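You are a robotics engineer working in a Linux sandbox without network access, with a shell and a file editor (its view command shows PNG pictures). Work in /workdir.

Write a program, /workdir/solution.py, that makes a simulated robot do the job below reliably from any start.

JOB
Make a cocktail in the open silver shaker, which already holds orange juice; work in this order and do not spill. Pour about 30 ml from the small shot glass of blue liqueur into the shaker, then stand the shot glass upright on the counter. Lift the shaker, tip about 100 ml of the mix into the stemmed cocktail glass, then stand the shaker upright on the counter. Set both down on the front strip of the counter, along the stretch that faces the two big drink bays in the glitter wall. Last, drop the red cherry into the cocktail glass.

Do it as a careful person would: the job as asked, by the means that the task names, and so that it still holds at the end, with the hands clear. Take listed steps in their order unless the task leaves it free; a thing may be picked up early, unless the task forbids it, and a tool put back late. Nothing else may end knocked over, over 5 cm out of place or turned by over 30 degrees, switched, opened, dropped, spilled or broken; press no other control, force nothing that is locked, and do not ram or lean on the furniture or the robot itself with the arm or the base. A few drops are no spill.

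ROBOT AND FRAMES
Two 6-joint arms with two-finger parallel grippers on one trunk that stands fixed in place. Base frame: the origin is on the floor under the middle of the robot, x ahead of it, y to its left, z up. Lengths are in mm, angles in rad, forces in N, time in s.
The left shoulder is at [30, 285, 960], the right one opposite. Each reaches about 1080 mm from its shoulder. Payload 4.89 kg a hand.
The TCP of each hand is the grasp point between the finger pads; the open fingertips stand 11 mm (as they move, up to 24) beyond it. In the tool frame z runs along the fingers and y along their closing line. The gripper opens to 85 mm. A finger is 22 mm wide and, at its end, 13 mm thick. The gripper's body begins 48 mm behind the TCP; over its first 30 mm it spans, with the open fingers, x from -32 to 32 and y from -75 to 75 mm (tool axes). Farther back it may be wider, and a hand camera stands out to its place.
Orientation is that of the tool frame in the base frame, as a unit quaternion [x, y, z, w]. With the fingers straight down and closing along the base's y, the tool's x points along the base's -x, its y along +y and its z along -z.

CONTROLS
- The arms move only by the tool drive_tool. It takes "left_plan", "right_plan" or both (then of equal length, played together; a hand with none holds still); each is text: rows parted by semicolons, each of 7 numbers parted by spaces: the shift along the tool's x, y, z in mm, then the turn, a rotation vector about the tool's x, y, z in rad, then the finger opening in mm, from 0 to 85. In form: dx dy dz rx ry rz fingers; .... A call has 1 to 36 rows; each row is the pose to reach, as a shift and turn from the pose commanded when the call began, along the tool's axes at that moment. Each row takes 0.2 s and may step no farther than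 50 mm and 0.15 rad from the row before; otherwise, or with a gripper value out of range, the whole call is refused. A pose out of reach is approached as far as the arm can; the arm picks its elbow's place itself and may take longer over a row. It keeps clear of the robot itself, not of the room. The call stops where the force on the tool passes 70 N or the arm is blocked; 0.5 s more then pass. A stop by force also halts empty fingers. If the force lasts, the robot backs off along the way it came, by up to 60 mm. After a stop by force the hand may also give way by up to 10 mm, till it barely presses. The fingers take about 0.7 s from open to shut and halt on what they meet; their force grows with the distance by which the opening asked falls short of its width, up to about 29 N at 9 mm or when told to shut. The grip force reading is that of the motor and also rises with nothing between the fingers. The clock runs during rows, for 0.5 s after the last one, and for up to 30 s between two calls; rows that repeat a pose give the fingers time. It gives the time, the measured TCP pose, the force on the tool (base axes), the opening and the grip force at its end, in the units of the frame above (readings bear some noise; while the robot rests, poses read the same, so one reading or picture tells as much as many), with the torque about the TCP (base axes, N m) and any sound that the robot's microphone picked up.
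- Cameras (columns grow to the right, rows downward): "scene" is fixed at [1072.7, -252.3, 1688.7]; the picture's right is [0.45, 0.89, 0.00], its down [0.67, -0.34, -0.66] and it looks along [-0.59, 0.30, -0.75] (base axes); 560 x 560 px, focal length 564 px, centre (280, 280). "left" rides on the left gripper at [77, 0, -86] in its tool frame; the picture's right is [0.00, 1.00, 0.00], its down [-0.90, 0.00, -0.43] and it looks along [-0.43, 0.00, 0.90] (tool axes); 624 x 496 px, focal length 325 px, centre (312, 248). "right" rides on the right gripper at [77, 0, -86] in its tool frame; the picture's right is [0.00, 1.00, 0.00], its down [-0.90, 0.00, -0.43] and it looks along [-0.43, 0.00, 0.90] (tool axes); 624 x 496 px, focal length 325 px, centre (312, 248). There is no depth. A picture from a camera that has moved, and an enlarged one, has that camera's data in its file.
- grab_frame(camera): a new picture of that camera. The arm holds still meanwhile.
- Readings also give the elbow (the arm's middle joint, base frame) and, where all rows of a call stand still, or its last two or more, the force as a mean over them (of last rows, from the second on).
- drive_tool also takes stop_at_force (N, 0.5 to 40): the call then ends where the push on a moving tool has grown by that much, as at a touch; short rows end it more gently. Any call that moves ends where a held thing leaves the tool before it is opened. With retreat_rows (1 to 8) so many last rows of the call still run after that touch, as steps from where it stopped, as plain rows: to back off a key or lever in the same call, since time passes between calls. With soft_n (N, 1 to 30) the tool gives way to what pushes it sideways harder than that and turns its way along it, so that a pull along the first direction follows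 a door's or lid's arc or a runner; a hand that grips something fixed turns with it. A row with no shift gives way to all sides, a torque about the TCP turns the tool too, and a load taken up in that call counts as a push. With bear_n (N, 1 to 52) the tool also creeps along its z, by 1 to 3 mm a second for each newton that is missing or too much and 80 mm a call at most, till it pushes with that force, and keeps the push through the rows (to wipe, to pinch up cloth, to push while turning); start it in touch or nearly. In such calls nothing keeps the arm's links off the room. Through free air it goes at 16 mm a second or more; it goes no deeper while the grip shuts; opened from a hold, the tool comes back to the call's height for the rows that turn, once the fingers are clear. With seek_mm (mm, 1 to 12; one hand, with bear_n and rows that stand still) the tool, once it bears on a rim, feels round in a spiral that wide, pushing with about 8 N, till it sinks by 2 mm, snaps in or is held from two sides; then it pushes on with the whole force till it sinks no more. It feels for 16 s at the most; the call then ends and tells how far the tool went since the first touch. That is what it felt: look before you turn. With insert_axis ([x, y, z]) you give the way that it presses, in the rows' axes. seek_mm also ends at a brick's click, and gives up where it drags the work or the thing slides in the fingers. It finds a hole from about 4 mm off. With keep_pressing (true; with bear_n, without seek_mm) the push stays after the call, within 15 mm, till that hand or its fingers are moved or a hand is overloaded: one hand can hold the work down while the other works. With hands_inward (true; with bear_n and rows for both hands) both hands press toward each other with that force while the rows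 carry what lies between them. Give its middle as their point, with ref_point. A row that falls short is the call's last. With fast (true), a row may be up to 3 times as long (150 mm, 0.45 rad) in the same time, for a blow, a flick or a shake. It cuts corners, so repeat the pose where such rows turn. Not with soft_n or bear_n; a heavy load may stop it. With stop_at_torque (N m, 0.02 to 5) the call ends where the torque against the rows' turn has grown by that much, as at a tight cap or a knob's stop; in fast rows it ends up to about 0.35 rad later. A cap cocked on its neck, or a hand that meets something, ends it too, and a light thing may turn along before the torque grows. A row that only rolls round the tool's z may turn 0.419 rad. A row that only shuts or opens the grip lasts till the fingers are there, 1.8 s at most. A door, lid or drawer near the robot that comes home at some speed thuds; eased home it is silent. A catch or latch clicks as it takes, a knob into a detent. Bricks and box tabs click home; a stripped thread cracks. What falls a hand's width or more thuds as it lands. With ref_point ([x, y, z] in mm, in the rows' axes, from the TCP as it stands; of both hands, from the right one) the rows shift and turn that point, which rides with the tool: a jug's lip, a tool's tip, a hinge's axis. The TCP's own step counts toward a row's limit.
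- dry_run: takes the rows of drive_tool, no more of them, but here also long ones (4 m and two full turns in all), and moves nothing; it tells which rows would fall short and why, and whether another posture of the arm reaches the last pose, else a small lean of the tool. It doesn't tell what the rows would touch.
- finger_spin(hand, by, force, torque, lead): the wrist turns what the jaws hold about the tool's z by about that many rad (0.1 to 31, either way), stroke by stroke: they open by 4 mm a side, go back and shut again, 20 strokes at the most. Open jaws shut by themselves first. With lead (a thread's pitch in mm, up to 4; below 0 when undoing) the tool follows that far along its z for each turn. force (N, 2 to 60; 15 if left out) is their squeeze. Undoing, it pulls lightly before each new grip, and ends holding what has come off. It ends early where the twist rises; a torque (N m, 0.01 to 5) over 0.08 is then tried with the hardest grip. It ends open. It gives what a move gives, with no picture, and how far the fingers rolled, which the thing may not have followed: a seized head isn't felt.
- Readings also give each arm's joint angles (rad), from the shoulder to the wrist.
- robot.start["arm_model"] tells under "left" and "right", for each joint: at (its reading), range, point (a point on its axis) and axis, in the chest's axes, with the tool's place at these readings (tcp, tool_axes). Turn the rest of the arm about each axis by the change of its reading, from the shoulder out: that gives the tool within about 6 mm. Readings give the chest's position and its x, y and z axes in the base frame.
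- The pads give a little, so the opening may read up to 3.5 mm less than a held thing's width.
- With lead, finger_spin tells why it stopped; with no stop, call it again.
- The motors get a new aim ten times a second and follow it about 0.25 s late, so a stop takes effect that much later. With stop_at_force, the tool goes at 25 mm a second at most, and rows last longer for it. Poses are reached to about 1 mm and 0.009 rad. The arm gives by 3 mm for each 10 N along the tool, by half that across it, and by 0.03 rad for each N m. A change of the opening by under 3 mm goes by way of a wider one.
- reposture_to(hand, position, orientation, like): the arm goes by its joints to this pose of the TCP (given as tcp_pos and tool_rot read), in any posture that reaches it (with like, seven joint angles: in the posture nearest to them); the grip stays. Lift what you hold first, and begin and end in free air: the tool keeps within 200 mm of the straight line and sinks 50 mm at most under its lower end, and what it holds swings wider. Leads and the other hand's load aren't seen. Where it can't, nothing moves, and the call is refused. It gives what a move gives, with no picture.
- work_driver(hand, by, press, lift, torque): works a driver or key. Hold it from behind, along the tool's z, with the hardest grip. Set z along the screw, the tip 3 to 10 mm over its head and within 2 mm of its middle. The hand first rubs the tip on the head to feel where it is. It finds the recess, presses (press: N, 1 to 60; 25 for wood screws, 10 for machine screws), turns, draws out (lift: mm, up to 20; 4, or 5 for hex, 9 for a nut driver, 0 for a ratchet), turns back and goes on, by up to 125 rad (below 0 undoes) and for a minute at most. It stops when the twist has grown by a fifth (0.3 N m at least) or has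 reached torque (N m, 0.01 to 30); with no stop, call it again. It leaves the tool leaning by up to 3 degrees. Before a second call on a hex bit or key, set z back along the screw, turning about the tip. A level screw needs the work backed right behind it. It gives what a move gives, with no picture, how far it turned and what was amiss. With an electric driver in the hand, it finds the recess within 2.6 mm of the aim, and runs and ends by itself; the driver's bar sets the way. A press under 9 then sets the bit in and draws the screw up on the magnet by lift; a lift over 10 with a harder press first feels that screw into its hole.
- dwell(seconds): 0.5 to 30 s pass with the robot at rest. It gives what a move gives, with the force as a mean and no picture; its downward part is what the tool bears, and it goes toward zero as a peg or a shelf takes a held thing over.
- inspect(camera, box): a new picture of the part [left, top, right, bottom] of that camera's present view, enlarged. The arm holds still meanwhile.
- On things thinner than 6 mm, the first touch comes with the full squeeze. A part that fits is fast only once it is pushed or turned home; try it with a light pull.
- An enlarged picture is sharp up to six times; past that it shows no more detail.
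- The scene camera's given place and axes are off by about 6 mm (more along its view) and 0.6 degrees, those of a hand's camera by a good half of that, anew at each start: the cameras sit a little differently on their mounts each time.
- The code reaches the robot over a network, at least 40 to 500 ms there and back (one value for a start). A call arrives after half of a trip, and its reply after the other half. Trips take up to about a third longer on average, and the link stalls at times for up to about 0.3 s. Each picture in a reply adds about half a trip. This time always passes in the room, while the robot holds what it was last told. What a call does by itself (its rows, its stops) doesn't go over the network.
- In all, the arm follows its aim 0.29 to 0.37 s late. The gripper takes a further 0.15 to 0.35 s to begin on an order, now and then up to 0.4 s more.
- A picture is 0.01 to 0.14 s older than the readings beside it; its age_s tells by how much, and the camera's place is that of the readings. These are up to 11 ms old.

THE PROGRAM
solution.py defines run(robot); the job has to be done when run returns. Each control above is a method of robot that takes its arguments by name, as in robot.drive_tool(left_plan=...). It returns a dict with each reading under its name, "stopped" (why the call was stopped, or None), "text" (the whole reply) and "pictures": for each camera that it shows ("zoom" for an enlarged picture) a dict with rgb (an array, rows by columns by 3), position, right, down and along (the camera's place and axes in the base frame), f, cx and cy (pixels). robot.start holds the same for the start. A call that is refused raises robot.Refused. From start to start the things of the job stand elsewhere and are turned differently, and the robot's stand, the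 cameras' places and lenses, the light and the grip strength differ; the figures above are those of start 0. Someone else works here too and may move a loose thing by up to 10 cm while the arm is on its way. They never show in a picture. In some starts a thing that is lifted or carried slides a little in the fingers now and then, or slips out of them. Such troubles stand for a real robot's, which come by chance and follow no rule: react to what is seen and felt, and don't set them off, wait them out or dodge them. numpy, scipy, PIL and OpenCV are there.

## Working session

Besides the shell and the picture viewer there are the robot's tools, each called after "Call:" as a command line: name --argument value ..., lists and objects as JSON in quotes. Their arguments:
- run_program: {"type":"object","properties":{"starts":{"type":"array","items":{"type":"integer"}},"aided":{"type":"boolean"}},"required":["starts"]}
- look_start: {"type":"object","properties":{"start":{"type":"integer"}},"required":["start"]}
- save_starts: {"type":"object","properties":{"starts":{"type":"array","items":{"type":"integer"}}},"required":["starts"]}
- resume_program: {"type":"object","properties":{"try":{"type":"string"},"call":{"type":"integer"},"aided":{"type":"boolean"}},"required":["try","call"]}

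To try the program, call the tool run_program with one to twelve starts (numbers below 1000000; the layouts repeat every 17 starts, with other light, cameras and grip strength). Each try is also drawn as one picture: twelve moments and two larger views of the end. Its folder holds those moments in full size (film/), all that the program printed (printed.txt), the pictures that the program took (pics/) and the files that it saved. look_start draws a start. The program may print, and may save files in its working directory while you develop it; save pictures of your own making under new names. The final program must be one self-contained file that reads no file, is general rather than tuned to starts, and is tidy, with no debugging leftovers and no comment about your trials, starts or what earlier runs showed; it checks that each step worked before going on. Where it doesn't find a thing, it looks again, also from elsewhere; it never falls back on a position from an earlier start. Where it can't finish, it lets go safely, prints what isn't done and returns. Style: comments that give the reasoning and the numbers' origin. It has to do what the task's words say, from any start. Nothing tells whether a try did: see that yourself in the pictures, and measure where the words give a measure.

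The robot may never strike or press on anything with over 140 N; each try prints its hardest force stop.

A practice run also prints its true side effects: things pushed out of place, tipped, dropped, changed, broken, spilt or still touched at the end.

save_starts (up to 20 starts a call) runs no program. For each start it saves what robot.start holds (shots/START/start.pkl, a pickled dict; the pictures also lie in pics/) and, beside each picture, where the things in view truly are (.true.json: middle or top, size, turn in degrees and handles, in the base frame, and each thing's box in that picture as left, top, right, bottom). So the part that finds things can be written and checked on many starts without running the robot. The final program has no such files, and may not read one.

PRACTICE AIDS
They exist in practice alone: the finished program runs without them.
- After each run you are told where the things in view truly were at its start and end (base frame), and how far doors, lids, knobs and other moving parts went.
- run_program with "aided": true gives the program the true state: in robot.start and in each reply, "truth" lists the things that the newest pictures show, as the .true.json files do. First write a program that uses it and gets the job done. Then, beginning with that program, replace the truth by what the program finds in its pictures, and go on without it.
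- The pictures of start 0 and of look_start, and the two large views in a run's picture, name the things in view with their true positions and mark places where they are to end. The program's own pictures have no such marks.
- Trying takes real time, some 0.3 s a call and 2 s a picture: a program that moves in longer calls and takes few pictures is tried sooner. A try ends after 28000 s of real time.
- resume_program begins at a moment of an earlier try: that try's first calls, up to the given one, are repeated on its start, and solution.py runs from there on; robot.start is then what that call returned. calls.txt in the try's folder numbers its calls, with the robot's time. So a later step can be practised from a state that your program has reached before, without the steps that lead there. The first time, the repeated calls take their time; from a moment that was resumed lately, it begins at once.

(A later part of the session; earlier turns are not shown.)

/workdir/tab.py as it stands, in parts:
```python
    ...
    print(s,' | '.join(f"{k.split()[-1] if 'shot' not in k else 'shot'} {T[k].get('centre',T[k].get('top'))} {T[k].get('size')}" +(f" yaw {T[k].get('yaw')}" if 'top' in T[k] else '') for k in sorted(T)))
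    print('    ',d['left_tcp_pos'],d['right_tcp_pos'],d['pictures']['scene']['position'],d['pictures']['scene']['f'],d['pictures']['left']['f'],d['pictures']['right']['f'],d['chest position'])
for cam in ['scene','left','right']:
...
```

View /workdir/pics/m_scene0.png

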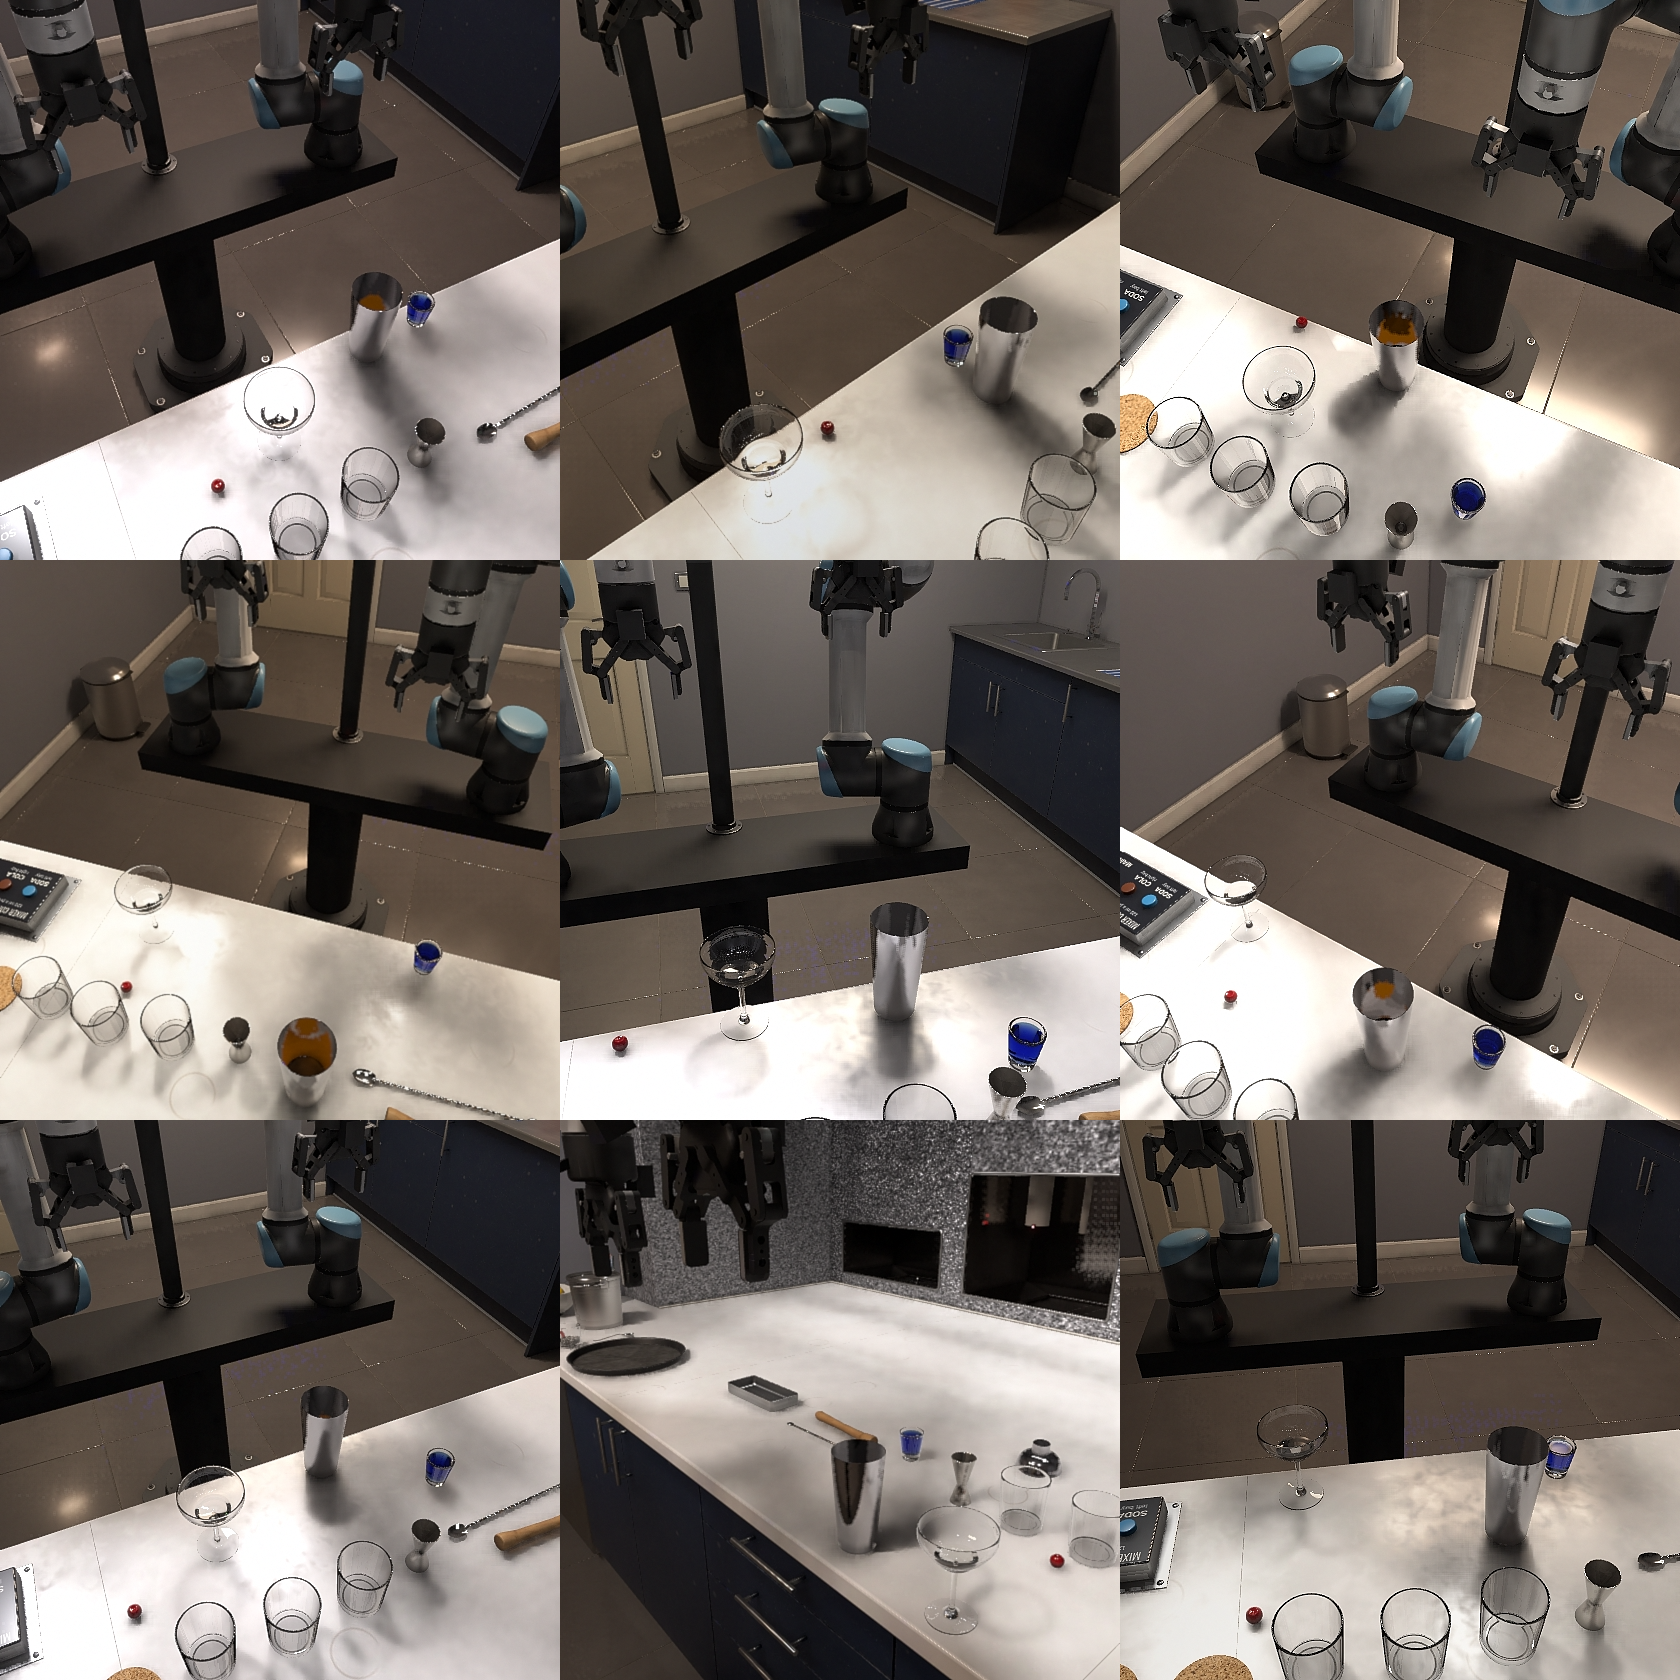

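View /workdir/pics/m_left0.png

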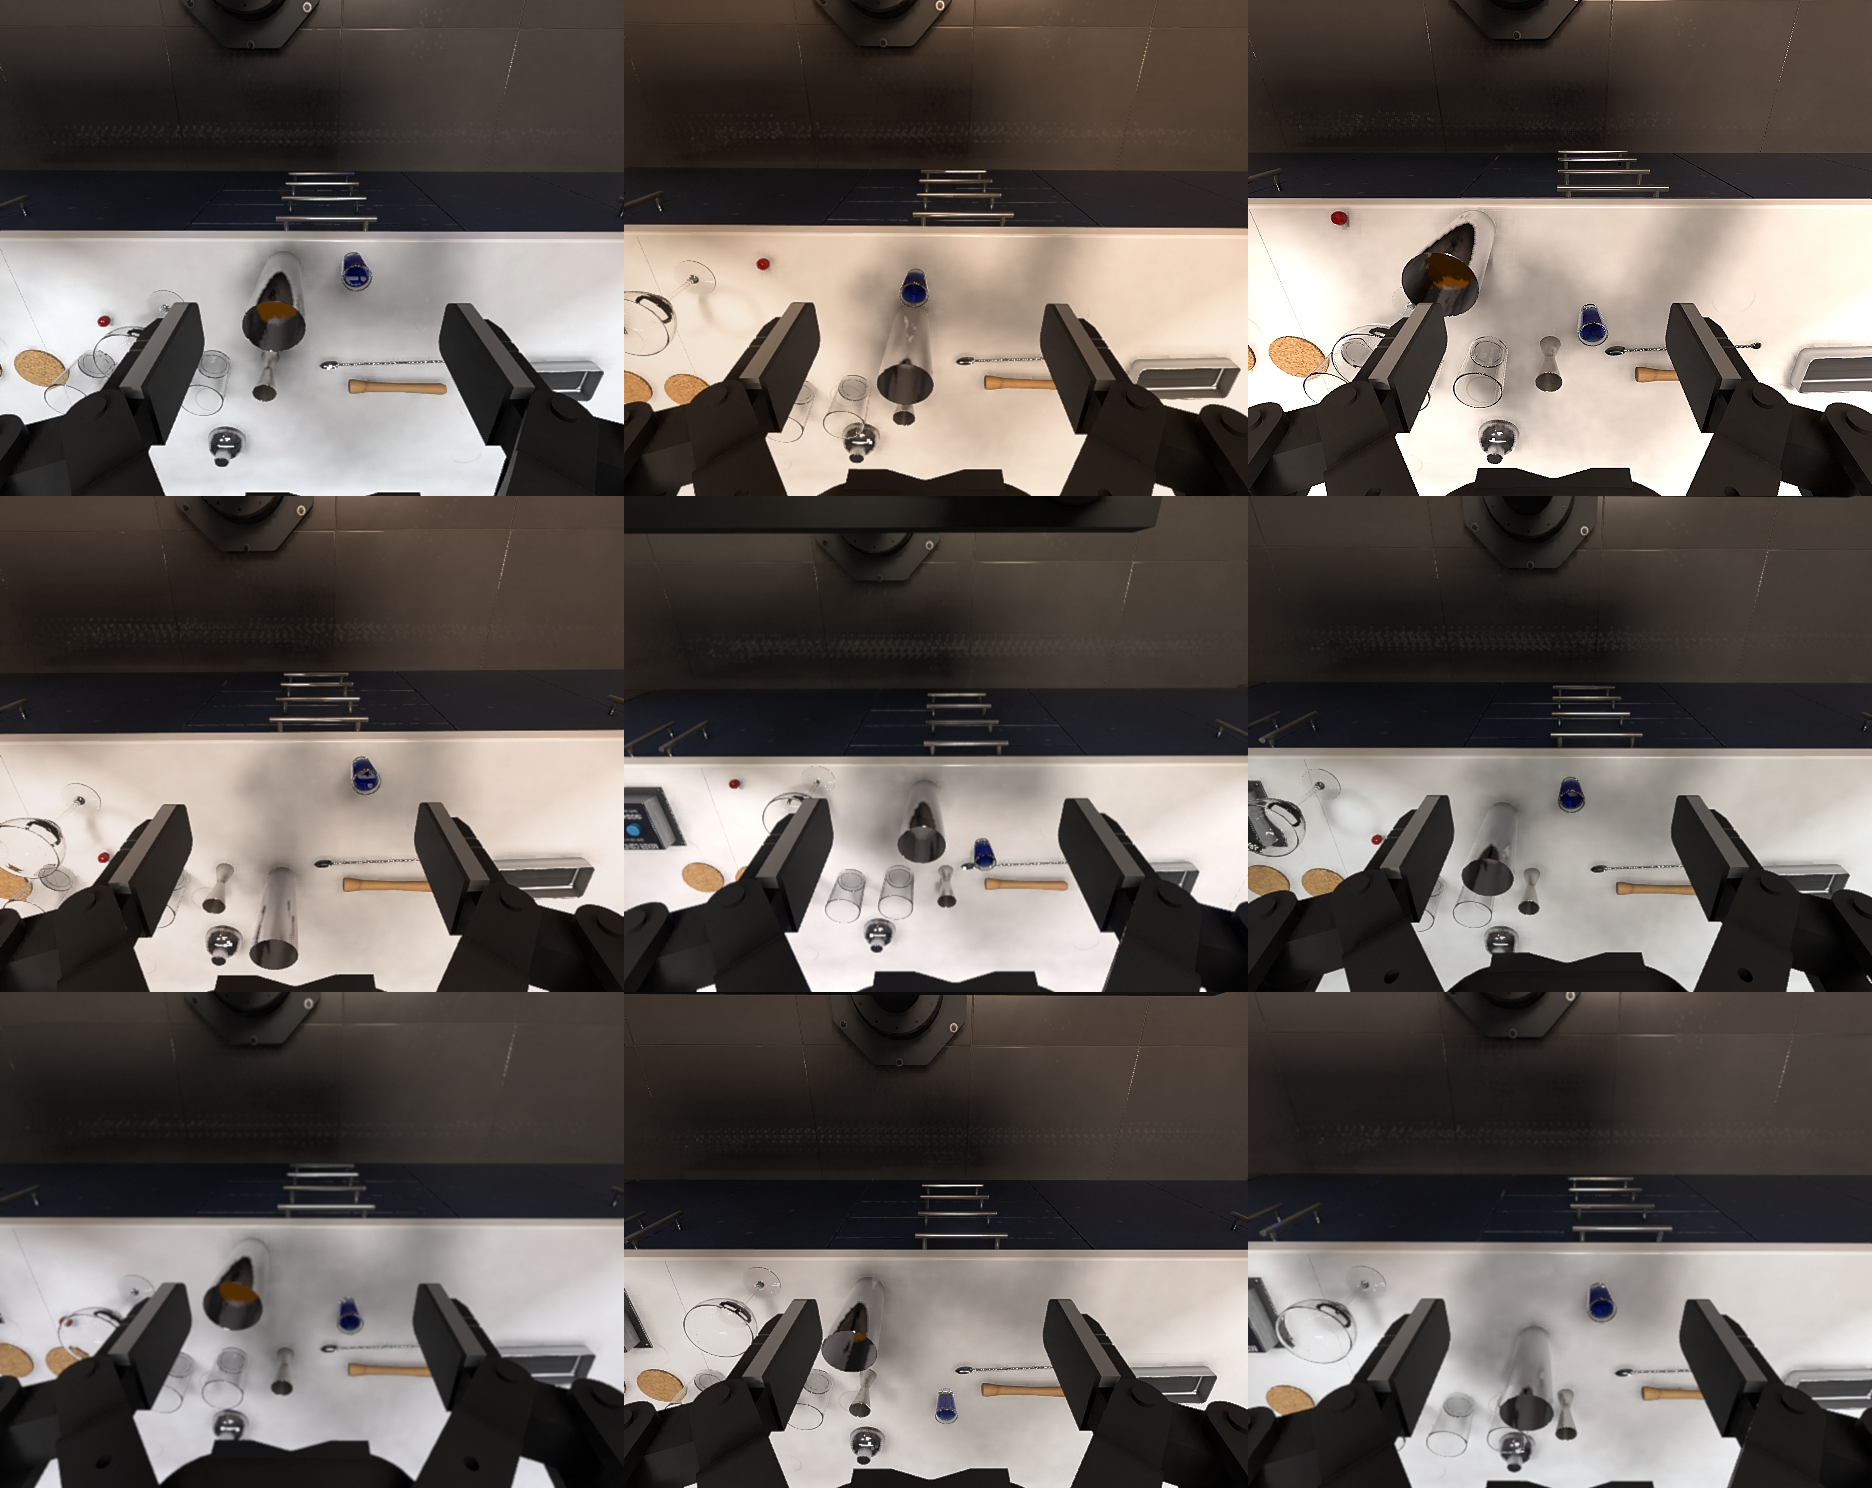

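View /workdir/pics/m_scene1.png

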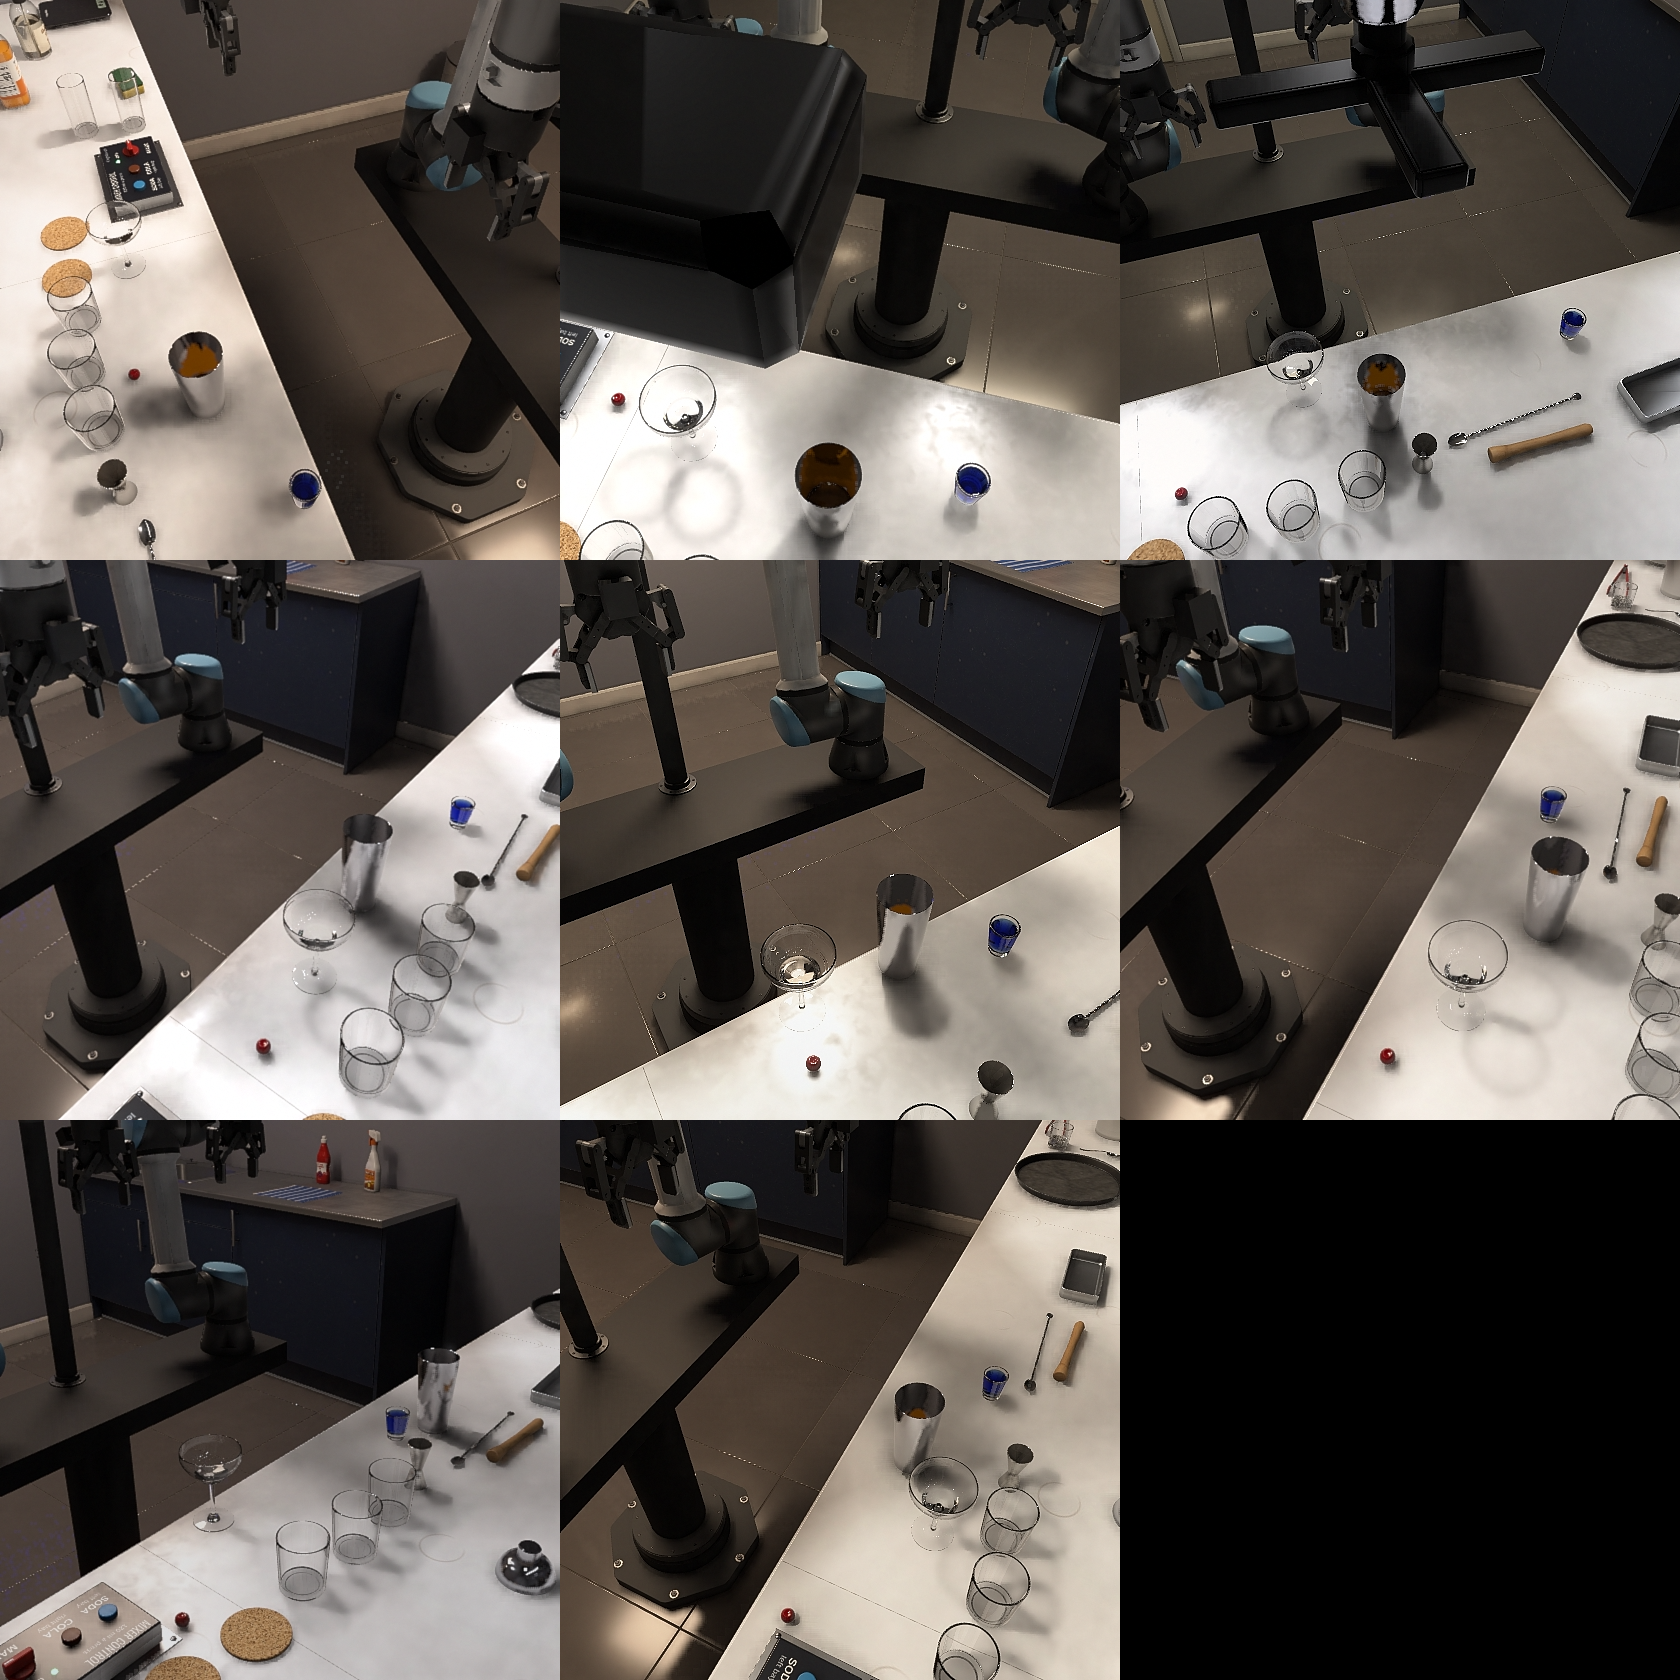

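View /workdir/pics/m_right1.png

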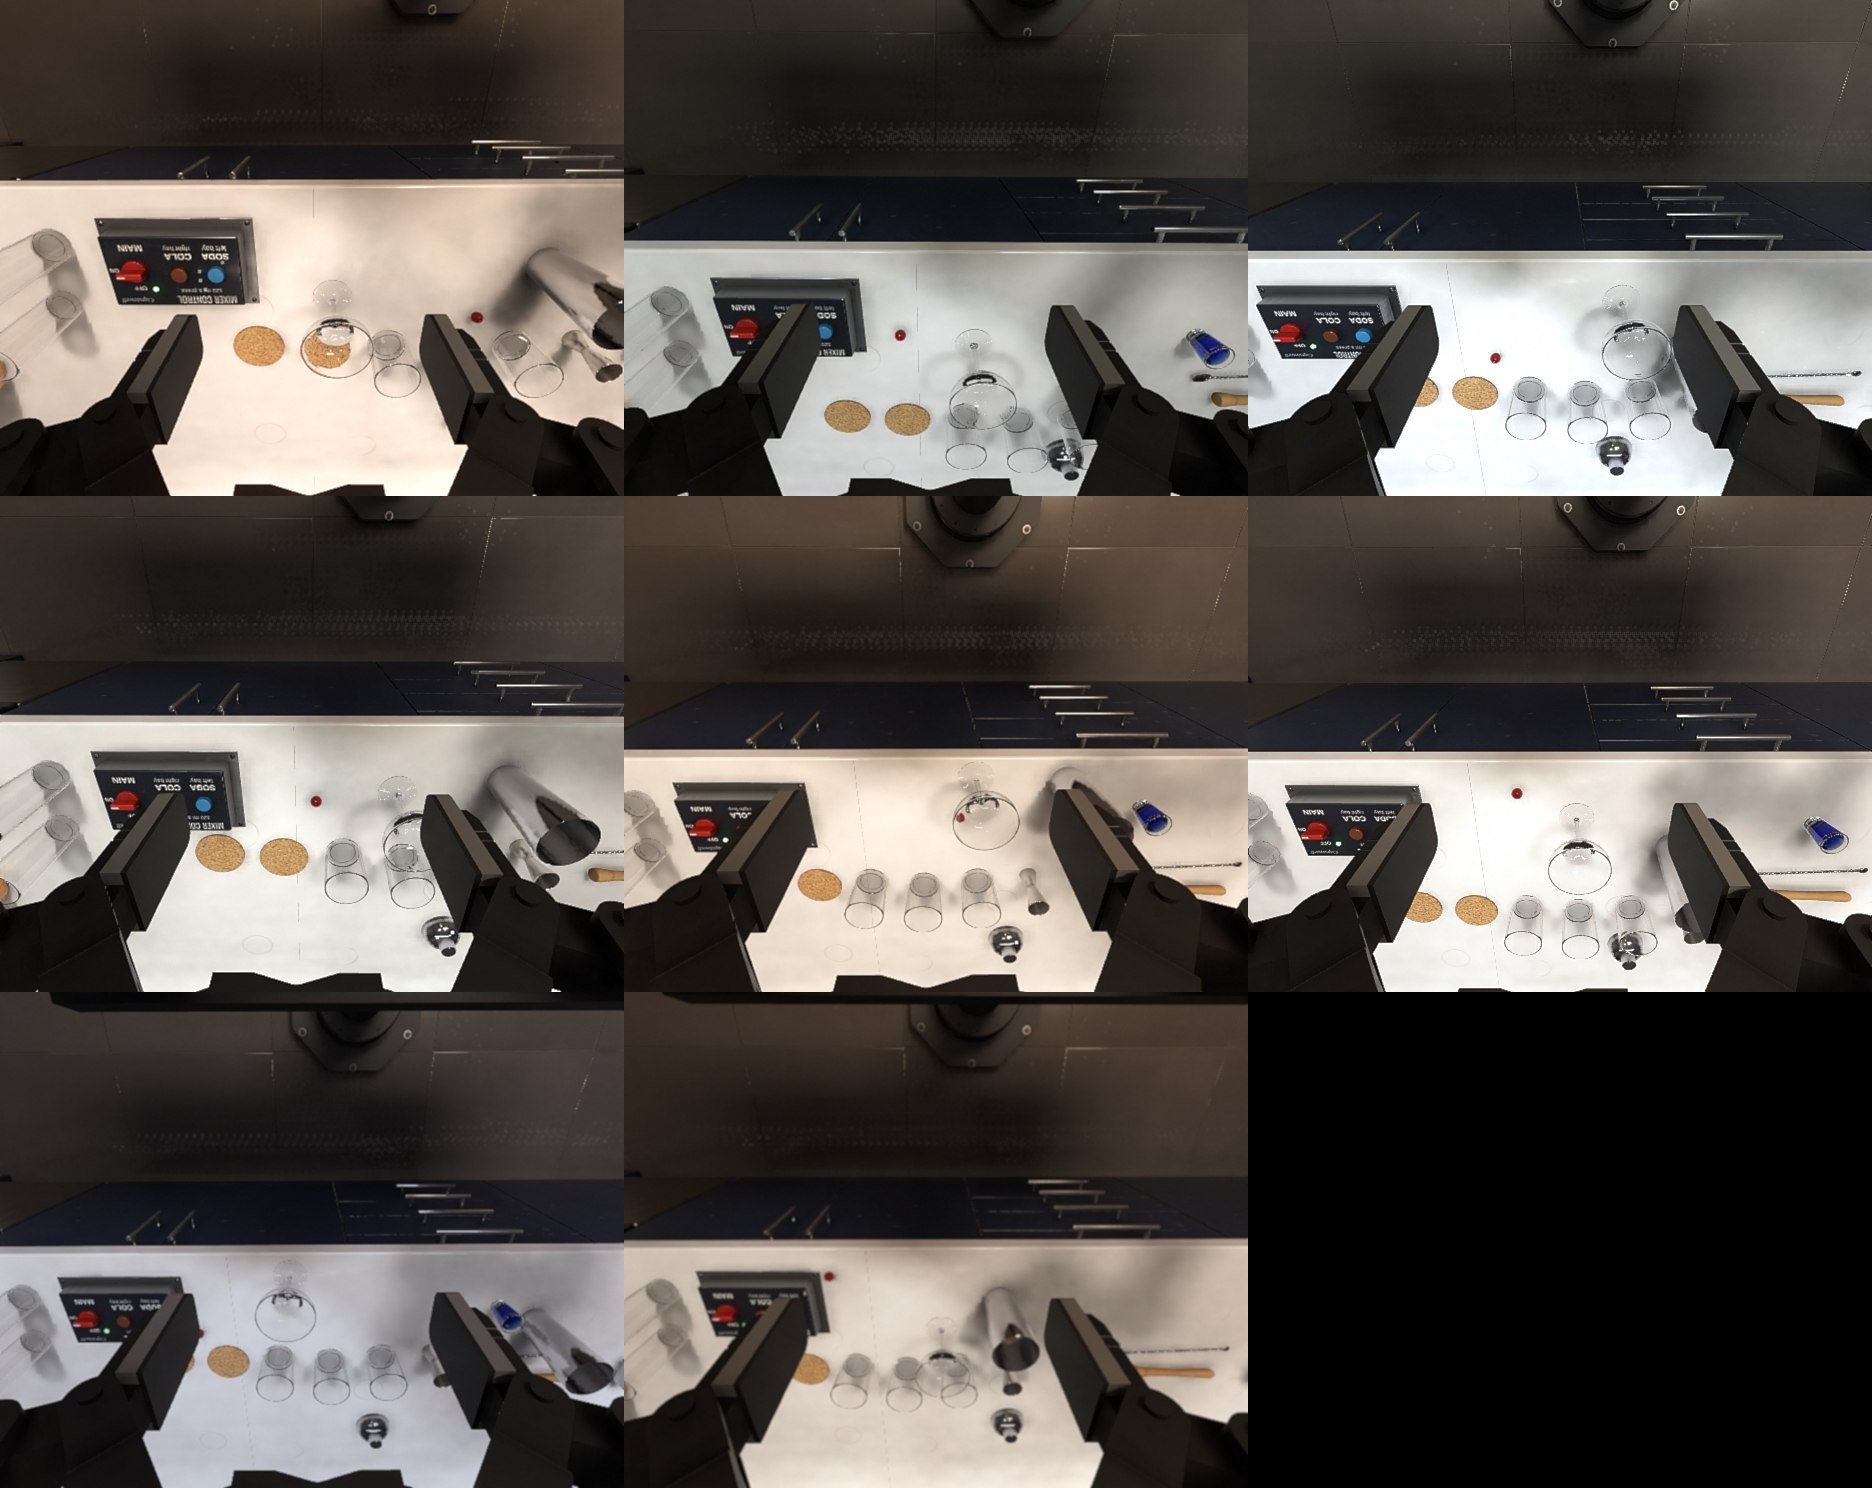

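```bash
mkdir -p /workdir/dev; cd /workdir; cat > dev/base.py <<'E'
import math, pickle
import numpy as np, cv2
from scipy.spatial.transform import Rotation as Rot
UP=np.array([0,0,1.])
def rotv(v): return Rot.from_rotvec(v).as_matrix()
def tool_rot(az,pitch,roll=0.):
    """tool z at azimuth az, pitched down by pitch; camera on top at roll 0"""
    z=np.array([math.cos(az)*math.cos(pitch),math.sin(az)*math.cos(pitch),-math.sin(pitch)])
    x=np.array([math.cos(az)*math.sin(pitch),math.sin(az)*math.sin(pitch),math.cos(pitch)])
    return np.column_stack([x,np.cross(z,x),z])@rotv([0,0,roll])
MIR=np.diag([1.,-1,1])
def fk(hand,q):
    q1,q2,_,q4,q5,q6,q7=q
    R=rotv([0,0,-q1]); r,n=R[:,0],R[:,1]
    b=np.array([60,420,960.])
    e=b+425*(math.sin(q2)*r+math.cos(q2)*UP)
    w1=e+392*(math.sin(q2+q4)*r+math.cos(q2+q4)*UP)
    R=R@rotv([0,q2+q4-q5,0])
    w2=w1-134*n+100*R[:,0]
    R=R@rotv([q6-math.pi/2,0,0])@rotv([0,0,q7])@np.diag([-1.,1,-1])
    p=w2+242*R[:,2]
    return (p,R) if hand=='left' else (MIR@p,MIR@R@MIR)
def ik(hand,p,R,flip):
    if hand=='right': p,R=MIR@p,MIR@R@MIR
    w=p-242*R[:,2]-np.array([60,420,960.])
    a=math.atan2(w[1],w[0])+math.asin(134/math.hypot(w[0],w[1]))
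    R1=rotv([0,0,a]); w=R1.T@w; Q=R1.T@R@np.diag([-1.,1,-1])
    # Q=Ry(th)Rx(b)Rz(c)
    b=math.asin(-Q[1,2]); th=math.atan2(Q[0,2],Q[2,2]); c=math.atan2(Q[1,0],Q[1,1])
    if flip: b=-math.pi-b; th+=math.pi; c+=math.pi
    wr=lambda x,m=0:(x-m+math.pi)%(2*math.pi)-math.pi+m
    u,v=w[0]-100*math.cos(th),w[2]+100*math.sin(th)
    ce=(u*u+v*v-425**2-392**2)/(2*425*392)
    if abs(ce)>1: return None
    q4=math.acos(ce); q2=math.atan2(u,v)-math.atan2(392*math.sin(q4),425+392*math.cos(q4))
    return np.array([-a,q2,0,q4,wr(q2+q4-th,1.8),wr(b+math.pi/2),wr(c)])
class Arm:
    def __init__(s,rig,name): s.rig,s.name,s.open=rig,name,85.
    def get(s,k): return s.rig.last[f'{s.name}_{k}']
    @property
    def p(s): return np.array(s.get('tcp_pos'))
    @property
    def R(s): return Rot.from_quat(s.get('tool_rot')).as_matrix()
    def follow(s,poses,**kw):
        for i in range(0,len(poses),36):
            p0,R0=s.p,s.R
            rows=['%.2f %.2f %.2f %.4f %.4f %.4f %.1f'%(*(R0.T@(p-p0)),*Rot.from_matrix(R0.T@R).as_rotvec(),s.open) for p,R in poses[i:i+36]]
            r=s.rig.call('drive_tool',**{s.name+'_plan':';'.join(rows)},**kw)
            if r['stopped']: print('STOP',r['stopped']); return r
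        return r
    def go(s,p,R=None,step=30,turn=.1,**kw):
        p=np.array(p,float); p0,R0=s.p,s.R
        if R is None: R=R0
        v=Rot.from_matrix(R0.T@R).as_rotvec()
        n=max(2,int(1.5*max(np.linalg.norm(p-p0)/step,np.linalg.norm(v)/turn))+1)
        ts=[t*t*(3-2*t) for t in np.arange(1,n+1)/n]
        return s.follow([(p0+t*(p-p0),R0@rotv(t*v)) for t in ts],**kw)
    def grip(s,w,n=5):
        s.open=w
        return s.rig.call('drive_tool',**{s.name+'_plan':';'.join(['0 0 0 0 0 0 %.1f'%w]*n)})
    def repost(s,p,R,flip):
        q=ik(s.name,np.array(p,float),R,flip)
        return s.rig.call('reposture_to',hand=s.name,position=list(map(float,p)),orientation=Rot.from_matrix(R).as_quat().tolist(),like=q.tolist())
class Rig:
    def __init__(s,robot):
        s.robot=robot; s.last=dict(robot.start); s.left=Arm(s,'left'); s.right=Arm(s,'right'); s.truth={}
        s.note(robot.start)
    def note(s,r):
        for t in r.get('truth') or []:
            if isinstance(t,dict): s.truth.setdefault(t['name'],{}).update(t)
    def call(s,n,**kw):
        r=getattr(s.robot,n)(**kw); s.last.update(r); s.reply=r; s.note(r); return r
    def pic(s,cam,box=None,name=None):
        r=s.call('grab_frame',camera=cam) if box is None else s.call('inspect',camera=cam,box=[int(b) for b in box])
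        p=r['pictures']['zoom' if box is not None else cam]
        if name: pickle.dump(dict(p,truth=r.get('truth'),read={k:v for k,v in s.last.items() if k not in('pictures','arm_model')}),open(name+'.pkl','wb')); cv2.imwrite(name+'.png',p['rgb'][...,::-1])
        return p
def proj(c,P):
    d=np.asarray(P,float)-c['position']; z=d@c['along']
    return np.stack([c['cx']+c['f']*(d@c['right'])/z,c['cy']+c['f']*(d@c['down'])/z],-1)
E
python3 - <<'E'
import sys; sys.path.insert(0,'dev')
from base import *
for s in [0,1,9]:
  d=pickle.load(open(f'shots/{s}/start.pkl','rb'))
  for h in ['left','right']:
    p,R=fk(h,d[h+'_joint angles']); print(p.round(1),d[h+'_tcp_pos'],ik(h,p,R,0).round(3),d[h+'_joint angles'])
    q=ik(h,p,tool_rot(0.1,.3,.2),1); print(q.round(2),fk(h,q)[0].round(1),abs(fk(h,q)[1]-tool_rot(.1,.3,.2)).max())
E
cat dev/base.py > solution.py; cat >> solution.py <<'E'
def run(robot):
    g=Rig(robot); L,Rr=g.left,g.right
    print(robot.start.get('truth'))
    for t in [.5,.5,.5,2,2,2,10,10,10,30,30]:
        r=g.call('dwell',seconds=t); print(t,r['clock'],r['left_ft_force'],r['left_moment'],r['right_ft_force'],r['right_moment'])
    print(r['text'])
    r=Rr.go([600,-190,1250]); print(r['text'], r['pictures'].keys())
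    g.pic('right',name='r_top')
    r=L.repost([480,210,1150],tool_rot(0,.6),1); print(r['text'])
    g.pic('left',name='l_a'); g.pic('scene',name='s_a')
    L.go([480,210,1150],tool_rot(0,-.5)); g.pic('left',name='l_up')
    L.go([430,210,900],tool_rot(0,0.)); print(g.reply['text'])
    c=g.pic('left',name='l_side'); g.pic('scene',name='s_side')
    for n,P,h in [('shot',[620,270,850],50),('shaker',[631,150,903],110),('glass',[717,-71,890],100)]:
        u=proj(c,P); k=h*c['f']/((np.array(P)-c['position'])@c['along'])
        try:
            z=g.pic('left',[max(0,u[0]-k),max(0,u[1]-k),min(624,u[0]+k),min(496,u[1]+k)],name='z_'+n); print({k:(v.shape if k=='rgb' else v) for k,v in z.items()})
        except robot.Refused as e: print(e)
    for t in [10,10]:
        r=g.call('dwell',seconds=t); print(t,r['clock'],r['left_ft_force'],r['left_moment'],r['right_ft_force'],r['right_moment'])
E
```

```text
[ 429.2  201.9 1239.2] [429.2, 201.8, 1239.1] [ 0.216 -0.168  0.     1.475  1.307  1.571  0.216] [0.216, -0.168, 0.0, 1.475, 1.307, 1.571, 0.216]
[ 0.55 -0.26  0.    1.75 -0.46 -2.18  0.02] [ 429.2  201.9 1239.2] 3.3306690738754696e-16
[ 432.6 -193.5 1240.4] [432.7, -193.9, 1240.4] [ 0.234 -0.15   0.     1.457  1.307  1.571  0.234] [0.234, -0.15, 0.0, 1.457, 1.307, 1.571, 0.234]
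[ 0.39 -0.36  0.    1.8  -0.44 -1.85  0.29] [ 432.6 -193.5 1240.4] 3.3306690738754696e-16
[ 442.6  171.1 1236.9] [442.5, 170.6, 1237.2] [ 0.279 -0.103  0.     1.426  1.323  1.571  0.279] [0.279, -0.103, 0.0, 1.426, 1.323, 1.571, 0.279]
[ 0.62 -0.17  0.    1.68 -0.45 -2.25  0.05] [ 442.6  171.1 1236.9] 3.3306690738754696e-16
[ 351.3 -164.8 1324.2] [351.4, -164.5, 1324.2] [ 0.365 -0.19   0.     1.258  1.068  1.569  0.365] [0.365, -0.19, 0.0, 1.258, 1.068, 1.569, 0.365]
[ 0.72 -0.33  0.    1.57 -0.69 -2.16  0.41] [ 351.3 -164.8 1324.2] 3.885780586188048e-16
[ 373.1  108.4 1270.5] [372.4, 108.3, 1270.3] [ 0.475 -0.115  0.     1.347  1.232  1.571  0.475] [0.475, -0.115, 0.0, 1.347, 1.232, 1.571, 0.475]
[ 0.93 -0.05  0.    1.51 -0.65 -2.53  0.26] [ 373.1  108.4 1270.5] 2.3592239273284576e-16
[ 534.2 -384.1 1224.9] [534.1, -384.3, 1225.4] [-0.209 -0.063  0.     1.421  1.358  1.573 -0.209] [-0.209, -0.063, 0.0, 1.421, 1.358, 1.573, -0.209]
[-0.53 -0.36  0.    1.85 -0.45 -0.98 -0.01] [ 534.2 -384.1 1224.9] 9.43689570931383e-16
```

Call:
run_program --starts '[0]' --aided true

```text
start 0: the program ran to its end; ended at 145 s after 26 calls; force stops 0; side effects: none; picture: runs/003_start0/film.png
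truly, at the start (base frame, mm): shot glass middle [620.0, 270.0, 850.0], turned -95.0 degrees; cocktail shaker middle [631.0, 150.0, 903.0], turned 101.0 degrees; bar counter front top [780.0, 300.0, 820.0], turned -90.0 degrees; cocktail glass middle [717.0, -71.0, 890.0], turned 85.0 degrees; cocktail cherry middle [745.0, -190.0, 829.0], turned 44.0 degrees
truly, at the end (base frame, mm): shot glass middle [620.0, 270.0, 850.0], turned -95.0 degrees; cocktail shaker middle [631.0, 150.0, 903.0], turned 101.0 degrees; bar counter front top [780.0, 300.0, 820.0], turned -90.0 degrees; cocktail glass middle [717.0, -71.0, 890.0], turned 85.0 degrees; cocktail cherry middle [745.0, -190.0, 829.0], turned 44.0 degrees; jigger middle [843.0, 115.0, 864.0], turned -90.0 degrees; bar spoon middle [855.0, 360.0, 824.0], turned -88.0 degrees; top tool unit drawer middle [830.0, 228.0, 692.0], slid to 0.0 (shut 0.0, open 475.0)
truly, parts that move: top tool unit drawer slides from 0 (shut) to 475 (open) mm: 0 at the start, 0 to 0 on the way, 0 at the end
960.0]
chest axes: [[1.0, 0.0, 0.0], [0.0, 1.0, 0.0], [0.0, 0.0, 1.0]] dict_keys([])
clock: 113.0
left_tcp_pos: [479.8, 210.2, 1150.0]
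left_tool_rot: [0.885, -0.001, 0.466, -0.001]
left_ft_force: [-0.7, 0.0, 0.4]
left_moment: [-0.01, 0.02, 0.0]
left_gripper_width: 85.1
left_gripper_force: 0.1
left_joint angles: [0.305, -0.143, 0.0, 1.745, -0.59, -1.822, 0.173]
left_elbow: [1.4, 428.5, 1381.3]
right_tcp_pos: [600.8, -190.1, 1250.0]
right_tool_rot: [0.0, 1.0, 0.0, 0.0]
right_ft_force: [-0.1, -0.1, 0.5]
right_moment: [-0.01, 0.01, -0.02]
right_gripper_width: 85.4
right_gripper_force: 0.1
right_joint angles: [0.173, 0.234, 0.0, 1.028, 1.264, 1.571, 0.173]
right_elbow: [155.6, -396.0, 1370.1]
chest position: [-0.0, 0.1, 960.0]
chest axes: [[1.0, 0.0, 0.0001], [0.0, 1.0, 0.0], [-0.0001, 0.0, 1.0]]
clock: 121.7
left_tcp_pos: [431.4, 209.9, 900.1]
left_tool_rot: [0.706, -0.005, 0.708, 0.003]
left_ft_force: [0.6, 0.1, -0.1]
left_moment: [0.02, -0.03, 0.02]
left_gripper_width: 85.1
left_gripper_force: 0.2
left_joint angles: [0.435, 0.216, 0.0, 2.632, 1.281, -1.995, -0.003]
left_elbow: [138.7, 374.0, 1374.4]
right_tcp_pos: [600.9, -190.0, 1250.0]
right_tool_rot: [0.0, 1.0, 0.0, 0.0]
right_ft_force: [-0.3, -0.9, 0.7]
right_moment: [-0.01, -0.01, -0.01]
right_gripper_width: 85.4
right_gripper_force: 0.1
right_joint angles: [0.173, 0.234, 0.0, 1.028, 1.264, 1.571, 0.173]
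right_elbow: [155.6, -396.0, 1370.1]
left joints allow a turn about the tool's z of: [2.967, -2.967]
chest position: [0.1, 0.1, 960.0]
chest axes: [[1.0, 0.0, 0.0], [0.0, 1.0, 0.0], [0.0, 0.0, 1.0]]
{'position': array([344.6, 211.2, 976.1]), 'right': array([-0.0088, -0.9999, -0.0043]), 'down': array([-0.4287,  0.0077, -0.9034]), 'along': array([ 0.9034, -0.0061, -0.4287]), 'f': 1507.0, 'cx': 615.6, 'cy': 268.9, 'age_s': 0.022, 'rgb': (496, 624, 3)}
{'position': array([344.6, 211.1, 976.1]), 'right': array([-0.0088, -0.9999, -0.0043]), 'down': array([-0.4287,  0.0077, -0.9034]), 'along': array([ 0.9034, -0.0061, -0.4287]), 'f': 655.5, 'cx': 179.9, 'cy': 379.1, 'age_s': 0.037, 'rgb': (496, 624, 3)}
{'position': array([344.6, 211.2, 976. ]), 'right': array([-0.0088, -0.9999, -0.0043]), 'down': array([-0.4287,  0.0077, -0.9034]), 'along': array([ 0.9034, -0.0061, -0.4288]), 'f': 932.1, 'cx': -270.5, 'cy': 458.7, 'age_s': 0.032, 'rgb': (496, 624, 3)}
10 134.1 [-1.3, 0.9, -0.2] [0.04, 0.0, -0.01] [0.2, -0.6, -0.1] [0.0, 0.0, 0.01]
10 144.8 [1.1, 0.8, -0.6] [0.0, 0.02, -0.01] [-0.1, 0.2, 0.1] [0.0, 0.01, 0.0]
```

```bash
cd /workdir/runs/003_start0; ls . pics film; head -c 3000 printed.txt; cat calls.txt | cut -c1-150 | tail -16; cat > /workdir/dev/mont.py <<'E'
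import sys
from PIL import Image
out,cols,sc=sys.argv[1],int(sys.argv[2]),float(sys.argv[3]); fs=sys.argv[4:]
ims=[Image.open(f).convert('RGB') for f in fs]; ims=[i.resize((int(i.width*sc),int(i.height*sc)),Image.LANCZOS) for i in ims]
w=max(i.width for i in ims);h=max(i.height for i in ims)
M=Image.new('RGB',(w*cols,h*((len(ims)+cols-1)//cols)))
for k,i in enumerate(ims): M.paste(i,(k%cols*w,k//cols*h))
M.save(out)
E
python3 /workdir/dev/mont.py /workdir/pics/m.png 3 1 r_top.png l_a.png l_up.png l_side.png s_side.png s_a.png z_shot.png z_shaker.png z_glass.png
```

```text
.:
calls.txt
film
film.png
l_a.pkl
l_a.png
l_side.pkl
l_side.png
l_up.pkl
l_up.png
pics
printed.txt
r_top.pkl
r_top.png
s_a.pkl
s_a.png
s_side.pkl
s_side.png
solution.py
z_glass.pkl
z_glass.png
z_shaker.pkl
z_shaker.png
z_shot.pkl
z_shot.png

film:
00_0s.png
01_6s.png
02_22s.png
03_33s.png
04_44s.png
05_75s.png
06_113s.png
07_114s.png
08_122s.png
09_122s.png
10_145s.png
11_145s.png

pics:
000_left.json
000_left.png
000_right.json
000_right.png
000_scene.json
000_scene.png
020_right.json
020_right.png
023_left.json
023_left.png
024_scene.json
024_scene.png
026_left.json
026_left.png
029_left.json
029_left.png
030_scene.json
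030_scene.png
031_zoom.json
031_zoom.png
032_zoom.json
032_zoom.png
033_zoom.json
033_zoom.png
[{'name': 'shot glass', 'centre': [620.0, 270.0, 850.0], 'size': [50.0, 49.0, 60.0], 'yaw': -95.0, 'tilt': 0, 'foot_top_z': [820.0, 880.0]}, {'name': 'cocktail shaker', 'centre': [631.0, 150.0, 903.0], 'size': [83.0, 81.0, 165.0], 'yaw': 101.0, 'tilt': 0, 'foot_top_z': [820.0, 985.0]}, {'name': 'bar counter front', 'top': [780.0, 300.0, 820.0], 'size': [1440.0, 360.0], 'yaw': -90.0}, {'name': 'cocktail glass', 'centre': [717.0, -71.0, 890.0], 'size': [103.0, 100.0, 140.0], 'yaw': 85.0, 'tilt': 0, 'foot_top_z': [820.0, 960.0], 'handles': [[717.0, -71.0, 872.0]]}, {'name': 'cocktail cherry', 'centre': [745.0, -190.0, 829.0], 'size': [21.0, 20.0, 19.0], 'yaw': 44.0, 'tilt': 0, 'foot_top_z': [820.0, 839.0]}]
0.5 1.1 [0.4, -0.6, 0.7] [-0.02, 0.03, 0.01] [0.0, -0.1, -0.3] [0.0, 0.02, -0.04]
0.5 2.3 [0.3, 0.6, -0.5] [0.03, 0.0, 0.0] [0.4, -0.3, 0.6] [0.02, 0.0, 0.04]
0.5 3.5 [0.3, -0.7, -0.8] [0.01, -0.04, -0.02] [0.2, 1.0, -0.1] [0.01, -0.01, -0.03]
2 6.3 [0.2, -0.3, -0.2] [0.02, 0.02, 0.02] [0.5, 0.2, 0.2] [0.0, -0.02, -0.03]
2 9.0 [-0.2, 0.1, 0.7] [-0.03, -0.01, -0.01] [-0.9, -0.7, -0.1] [0.02, 0.02, 0.01]
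2 11.7 [0.6, 0.6, -0.5] [-0.01, 0.0, -0.01] [0.4, 0.5, 0.4] [0.02, 0.0, -0.01]
10 22.4 [-0.2, 0.5, -0.3] [-0.01, -0.01, 0.0] [-0.1, 0.0, 0.0] [0.0, 0.02, 0.0]
10 33.1 [0.3, -0.7, -0.5] [0.0, 0.0, -0.03] [-0.8, 0.9, 0.5] [-0.01, -0.02, 0.0]
10 43.8 [-0.2, 0.3, 0.5] [-0.01, -0.03, 0.0] [-0.2, 0.6, -0.5] [0.0, 0.02, -0.03]
30 74.5 [-0.5, 0.2, 0.2] [0.0, 0.0, 0.01] [0.9, -0.4, 0.7] [0.02, -0.02, -0.05]
30 105.2 [1.3, 0.3, 1.4] [-0.01, -0.01, 0.0] [0.7, -0.3, 0.2] [0.01, -0.01, 0.01]
clock: 105.2
left_tcp_pos: [429.1, 201.9, 1239.1]
left_tool_rot: [0.0, 1.0, 0.0, 0.0]
left_ft_force: [1.3, 0.3, 1.4]
left_mean force: [-0.03, -0.02, 0.01]
left_moment: [-0.01, -0.01, 0.0]
left_gripper_width: 85.1
left_gripper_force: 0.0
left_joint angles: [0.216, -0.168, 0.0, 1.475, 1.307, 1.571, 0.216]
left_elbow: [-9.4, 427.3, 1380.0]
right_tcp_pos: [432.7, -193.8, 1240.4]
right_tool_rot: [0.0, 1.0, 0.0, 0.0]
right_ft_force: [0.7, -0.3, 0.2]
right_mean force: [-0.03, 0.01, 0.0]
right_moment: [0.01, -0.01, 0.01]
right_gripper_width: 85.4
right_gripper_force: 0.1
right_joint angles: [0.234, -0.15, 0.0, 1.457, 1.307, 1.571, 0.234]
right_elbow: [-3.3, -428.9, 1380.2]
chest position: [0.1, 0.1, 960.0]
chest axes: [[1.0, 0.0, 0.0], [0.0, 1.0, 0.0], [0.0, 0.0, 1.0]]
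clock: 107.9
left_tcp_pos: [429.2, 201.9, 1239.2]
left_tool_rot: [0.0, 1.0, 0.0, 0.0]
left_ft_force: [-0.2, 0.3, -0.4]
left_moment: [0.0, 0.03, 0.0]
left_gripper_width: 85.1
left_gripper_force: 0.0
left_joint angles: [0.216, -0.168, 0.0, 1.475, 1.307, 1.571, 0.216]
left_elbow: [-9.4, 427.3, 1380.0]
right_tcp_pos: [601.1, -190.0, 1249.9]
right_tool_rot: [0.0, 1.0, 0.0, -0.001]
right_ft_force: [-0.4, -0.7, 0.3]
right_moment: [0.04, 0.01, 0.02]
right_gripper_width: 85.4
right_gripper_force: 0.0
right_joint angles: [0.171, 0.236, 0.0, 1.026, 1.262, 1.571, 0.173]
right_elbow: [157.5, -397.0, 1374.1]
right joints allow a t11 105.2 s dwell
12 107.9 s drive_tool
13 108.1 s grab_frame
14 113.0 s reposture_to
15 113.2 s grab_frame
16 113.6 s grab_frame
17 117.9 s drive_tool
18 118.2 s grab_frame
19 121.7 s drive_tool
20 121.9 s grab_frame
21 122.2 s grab_frame
22 122.6 s inspect
23 123.0 s inspect
24 123.3 s inspect
25 134.1 s dwell
26 144.8 s dwell
```

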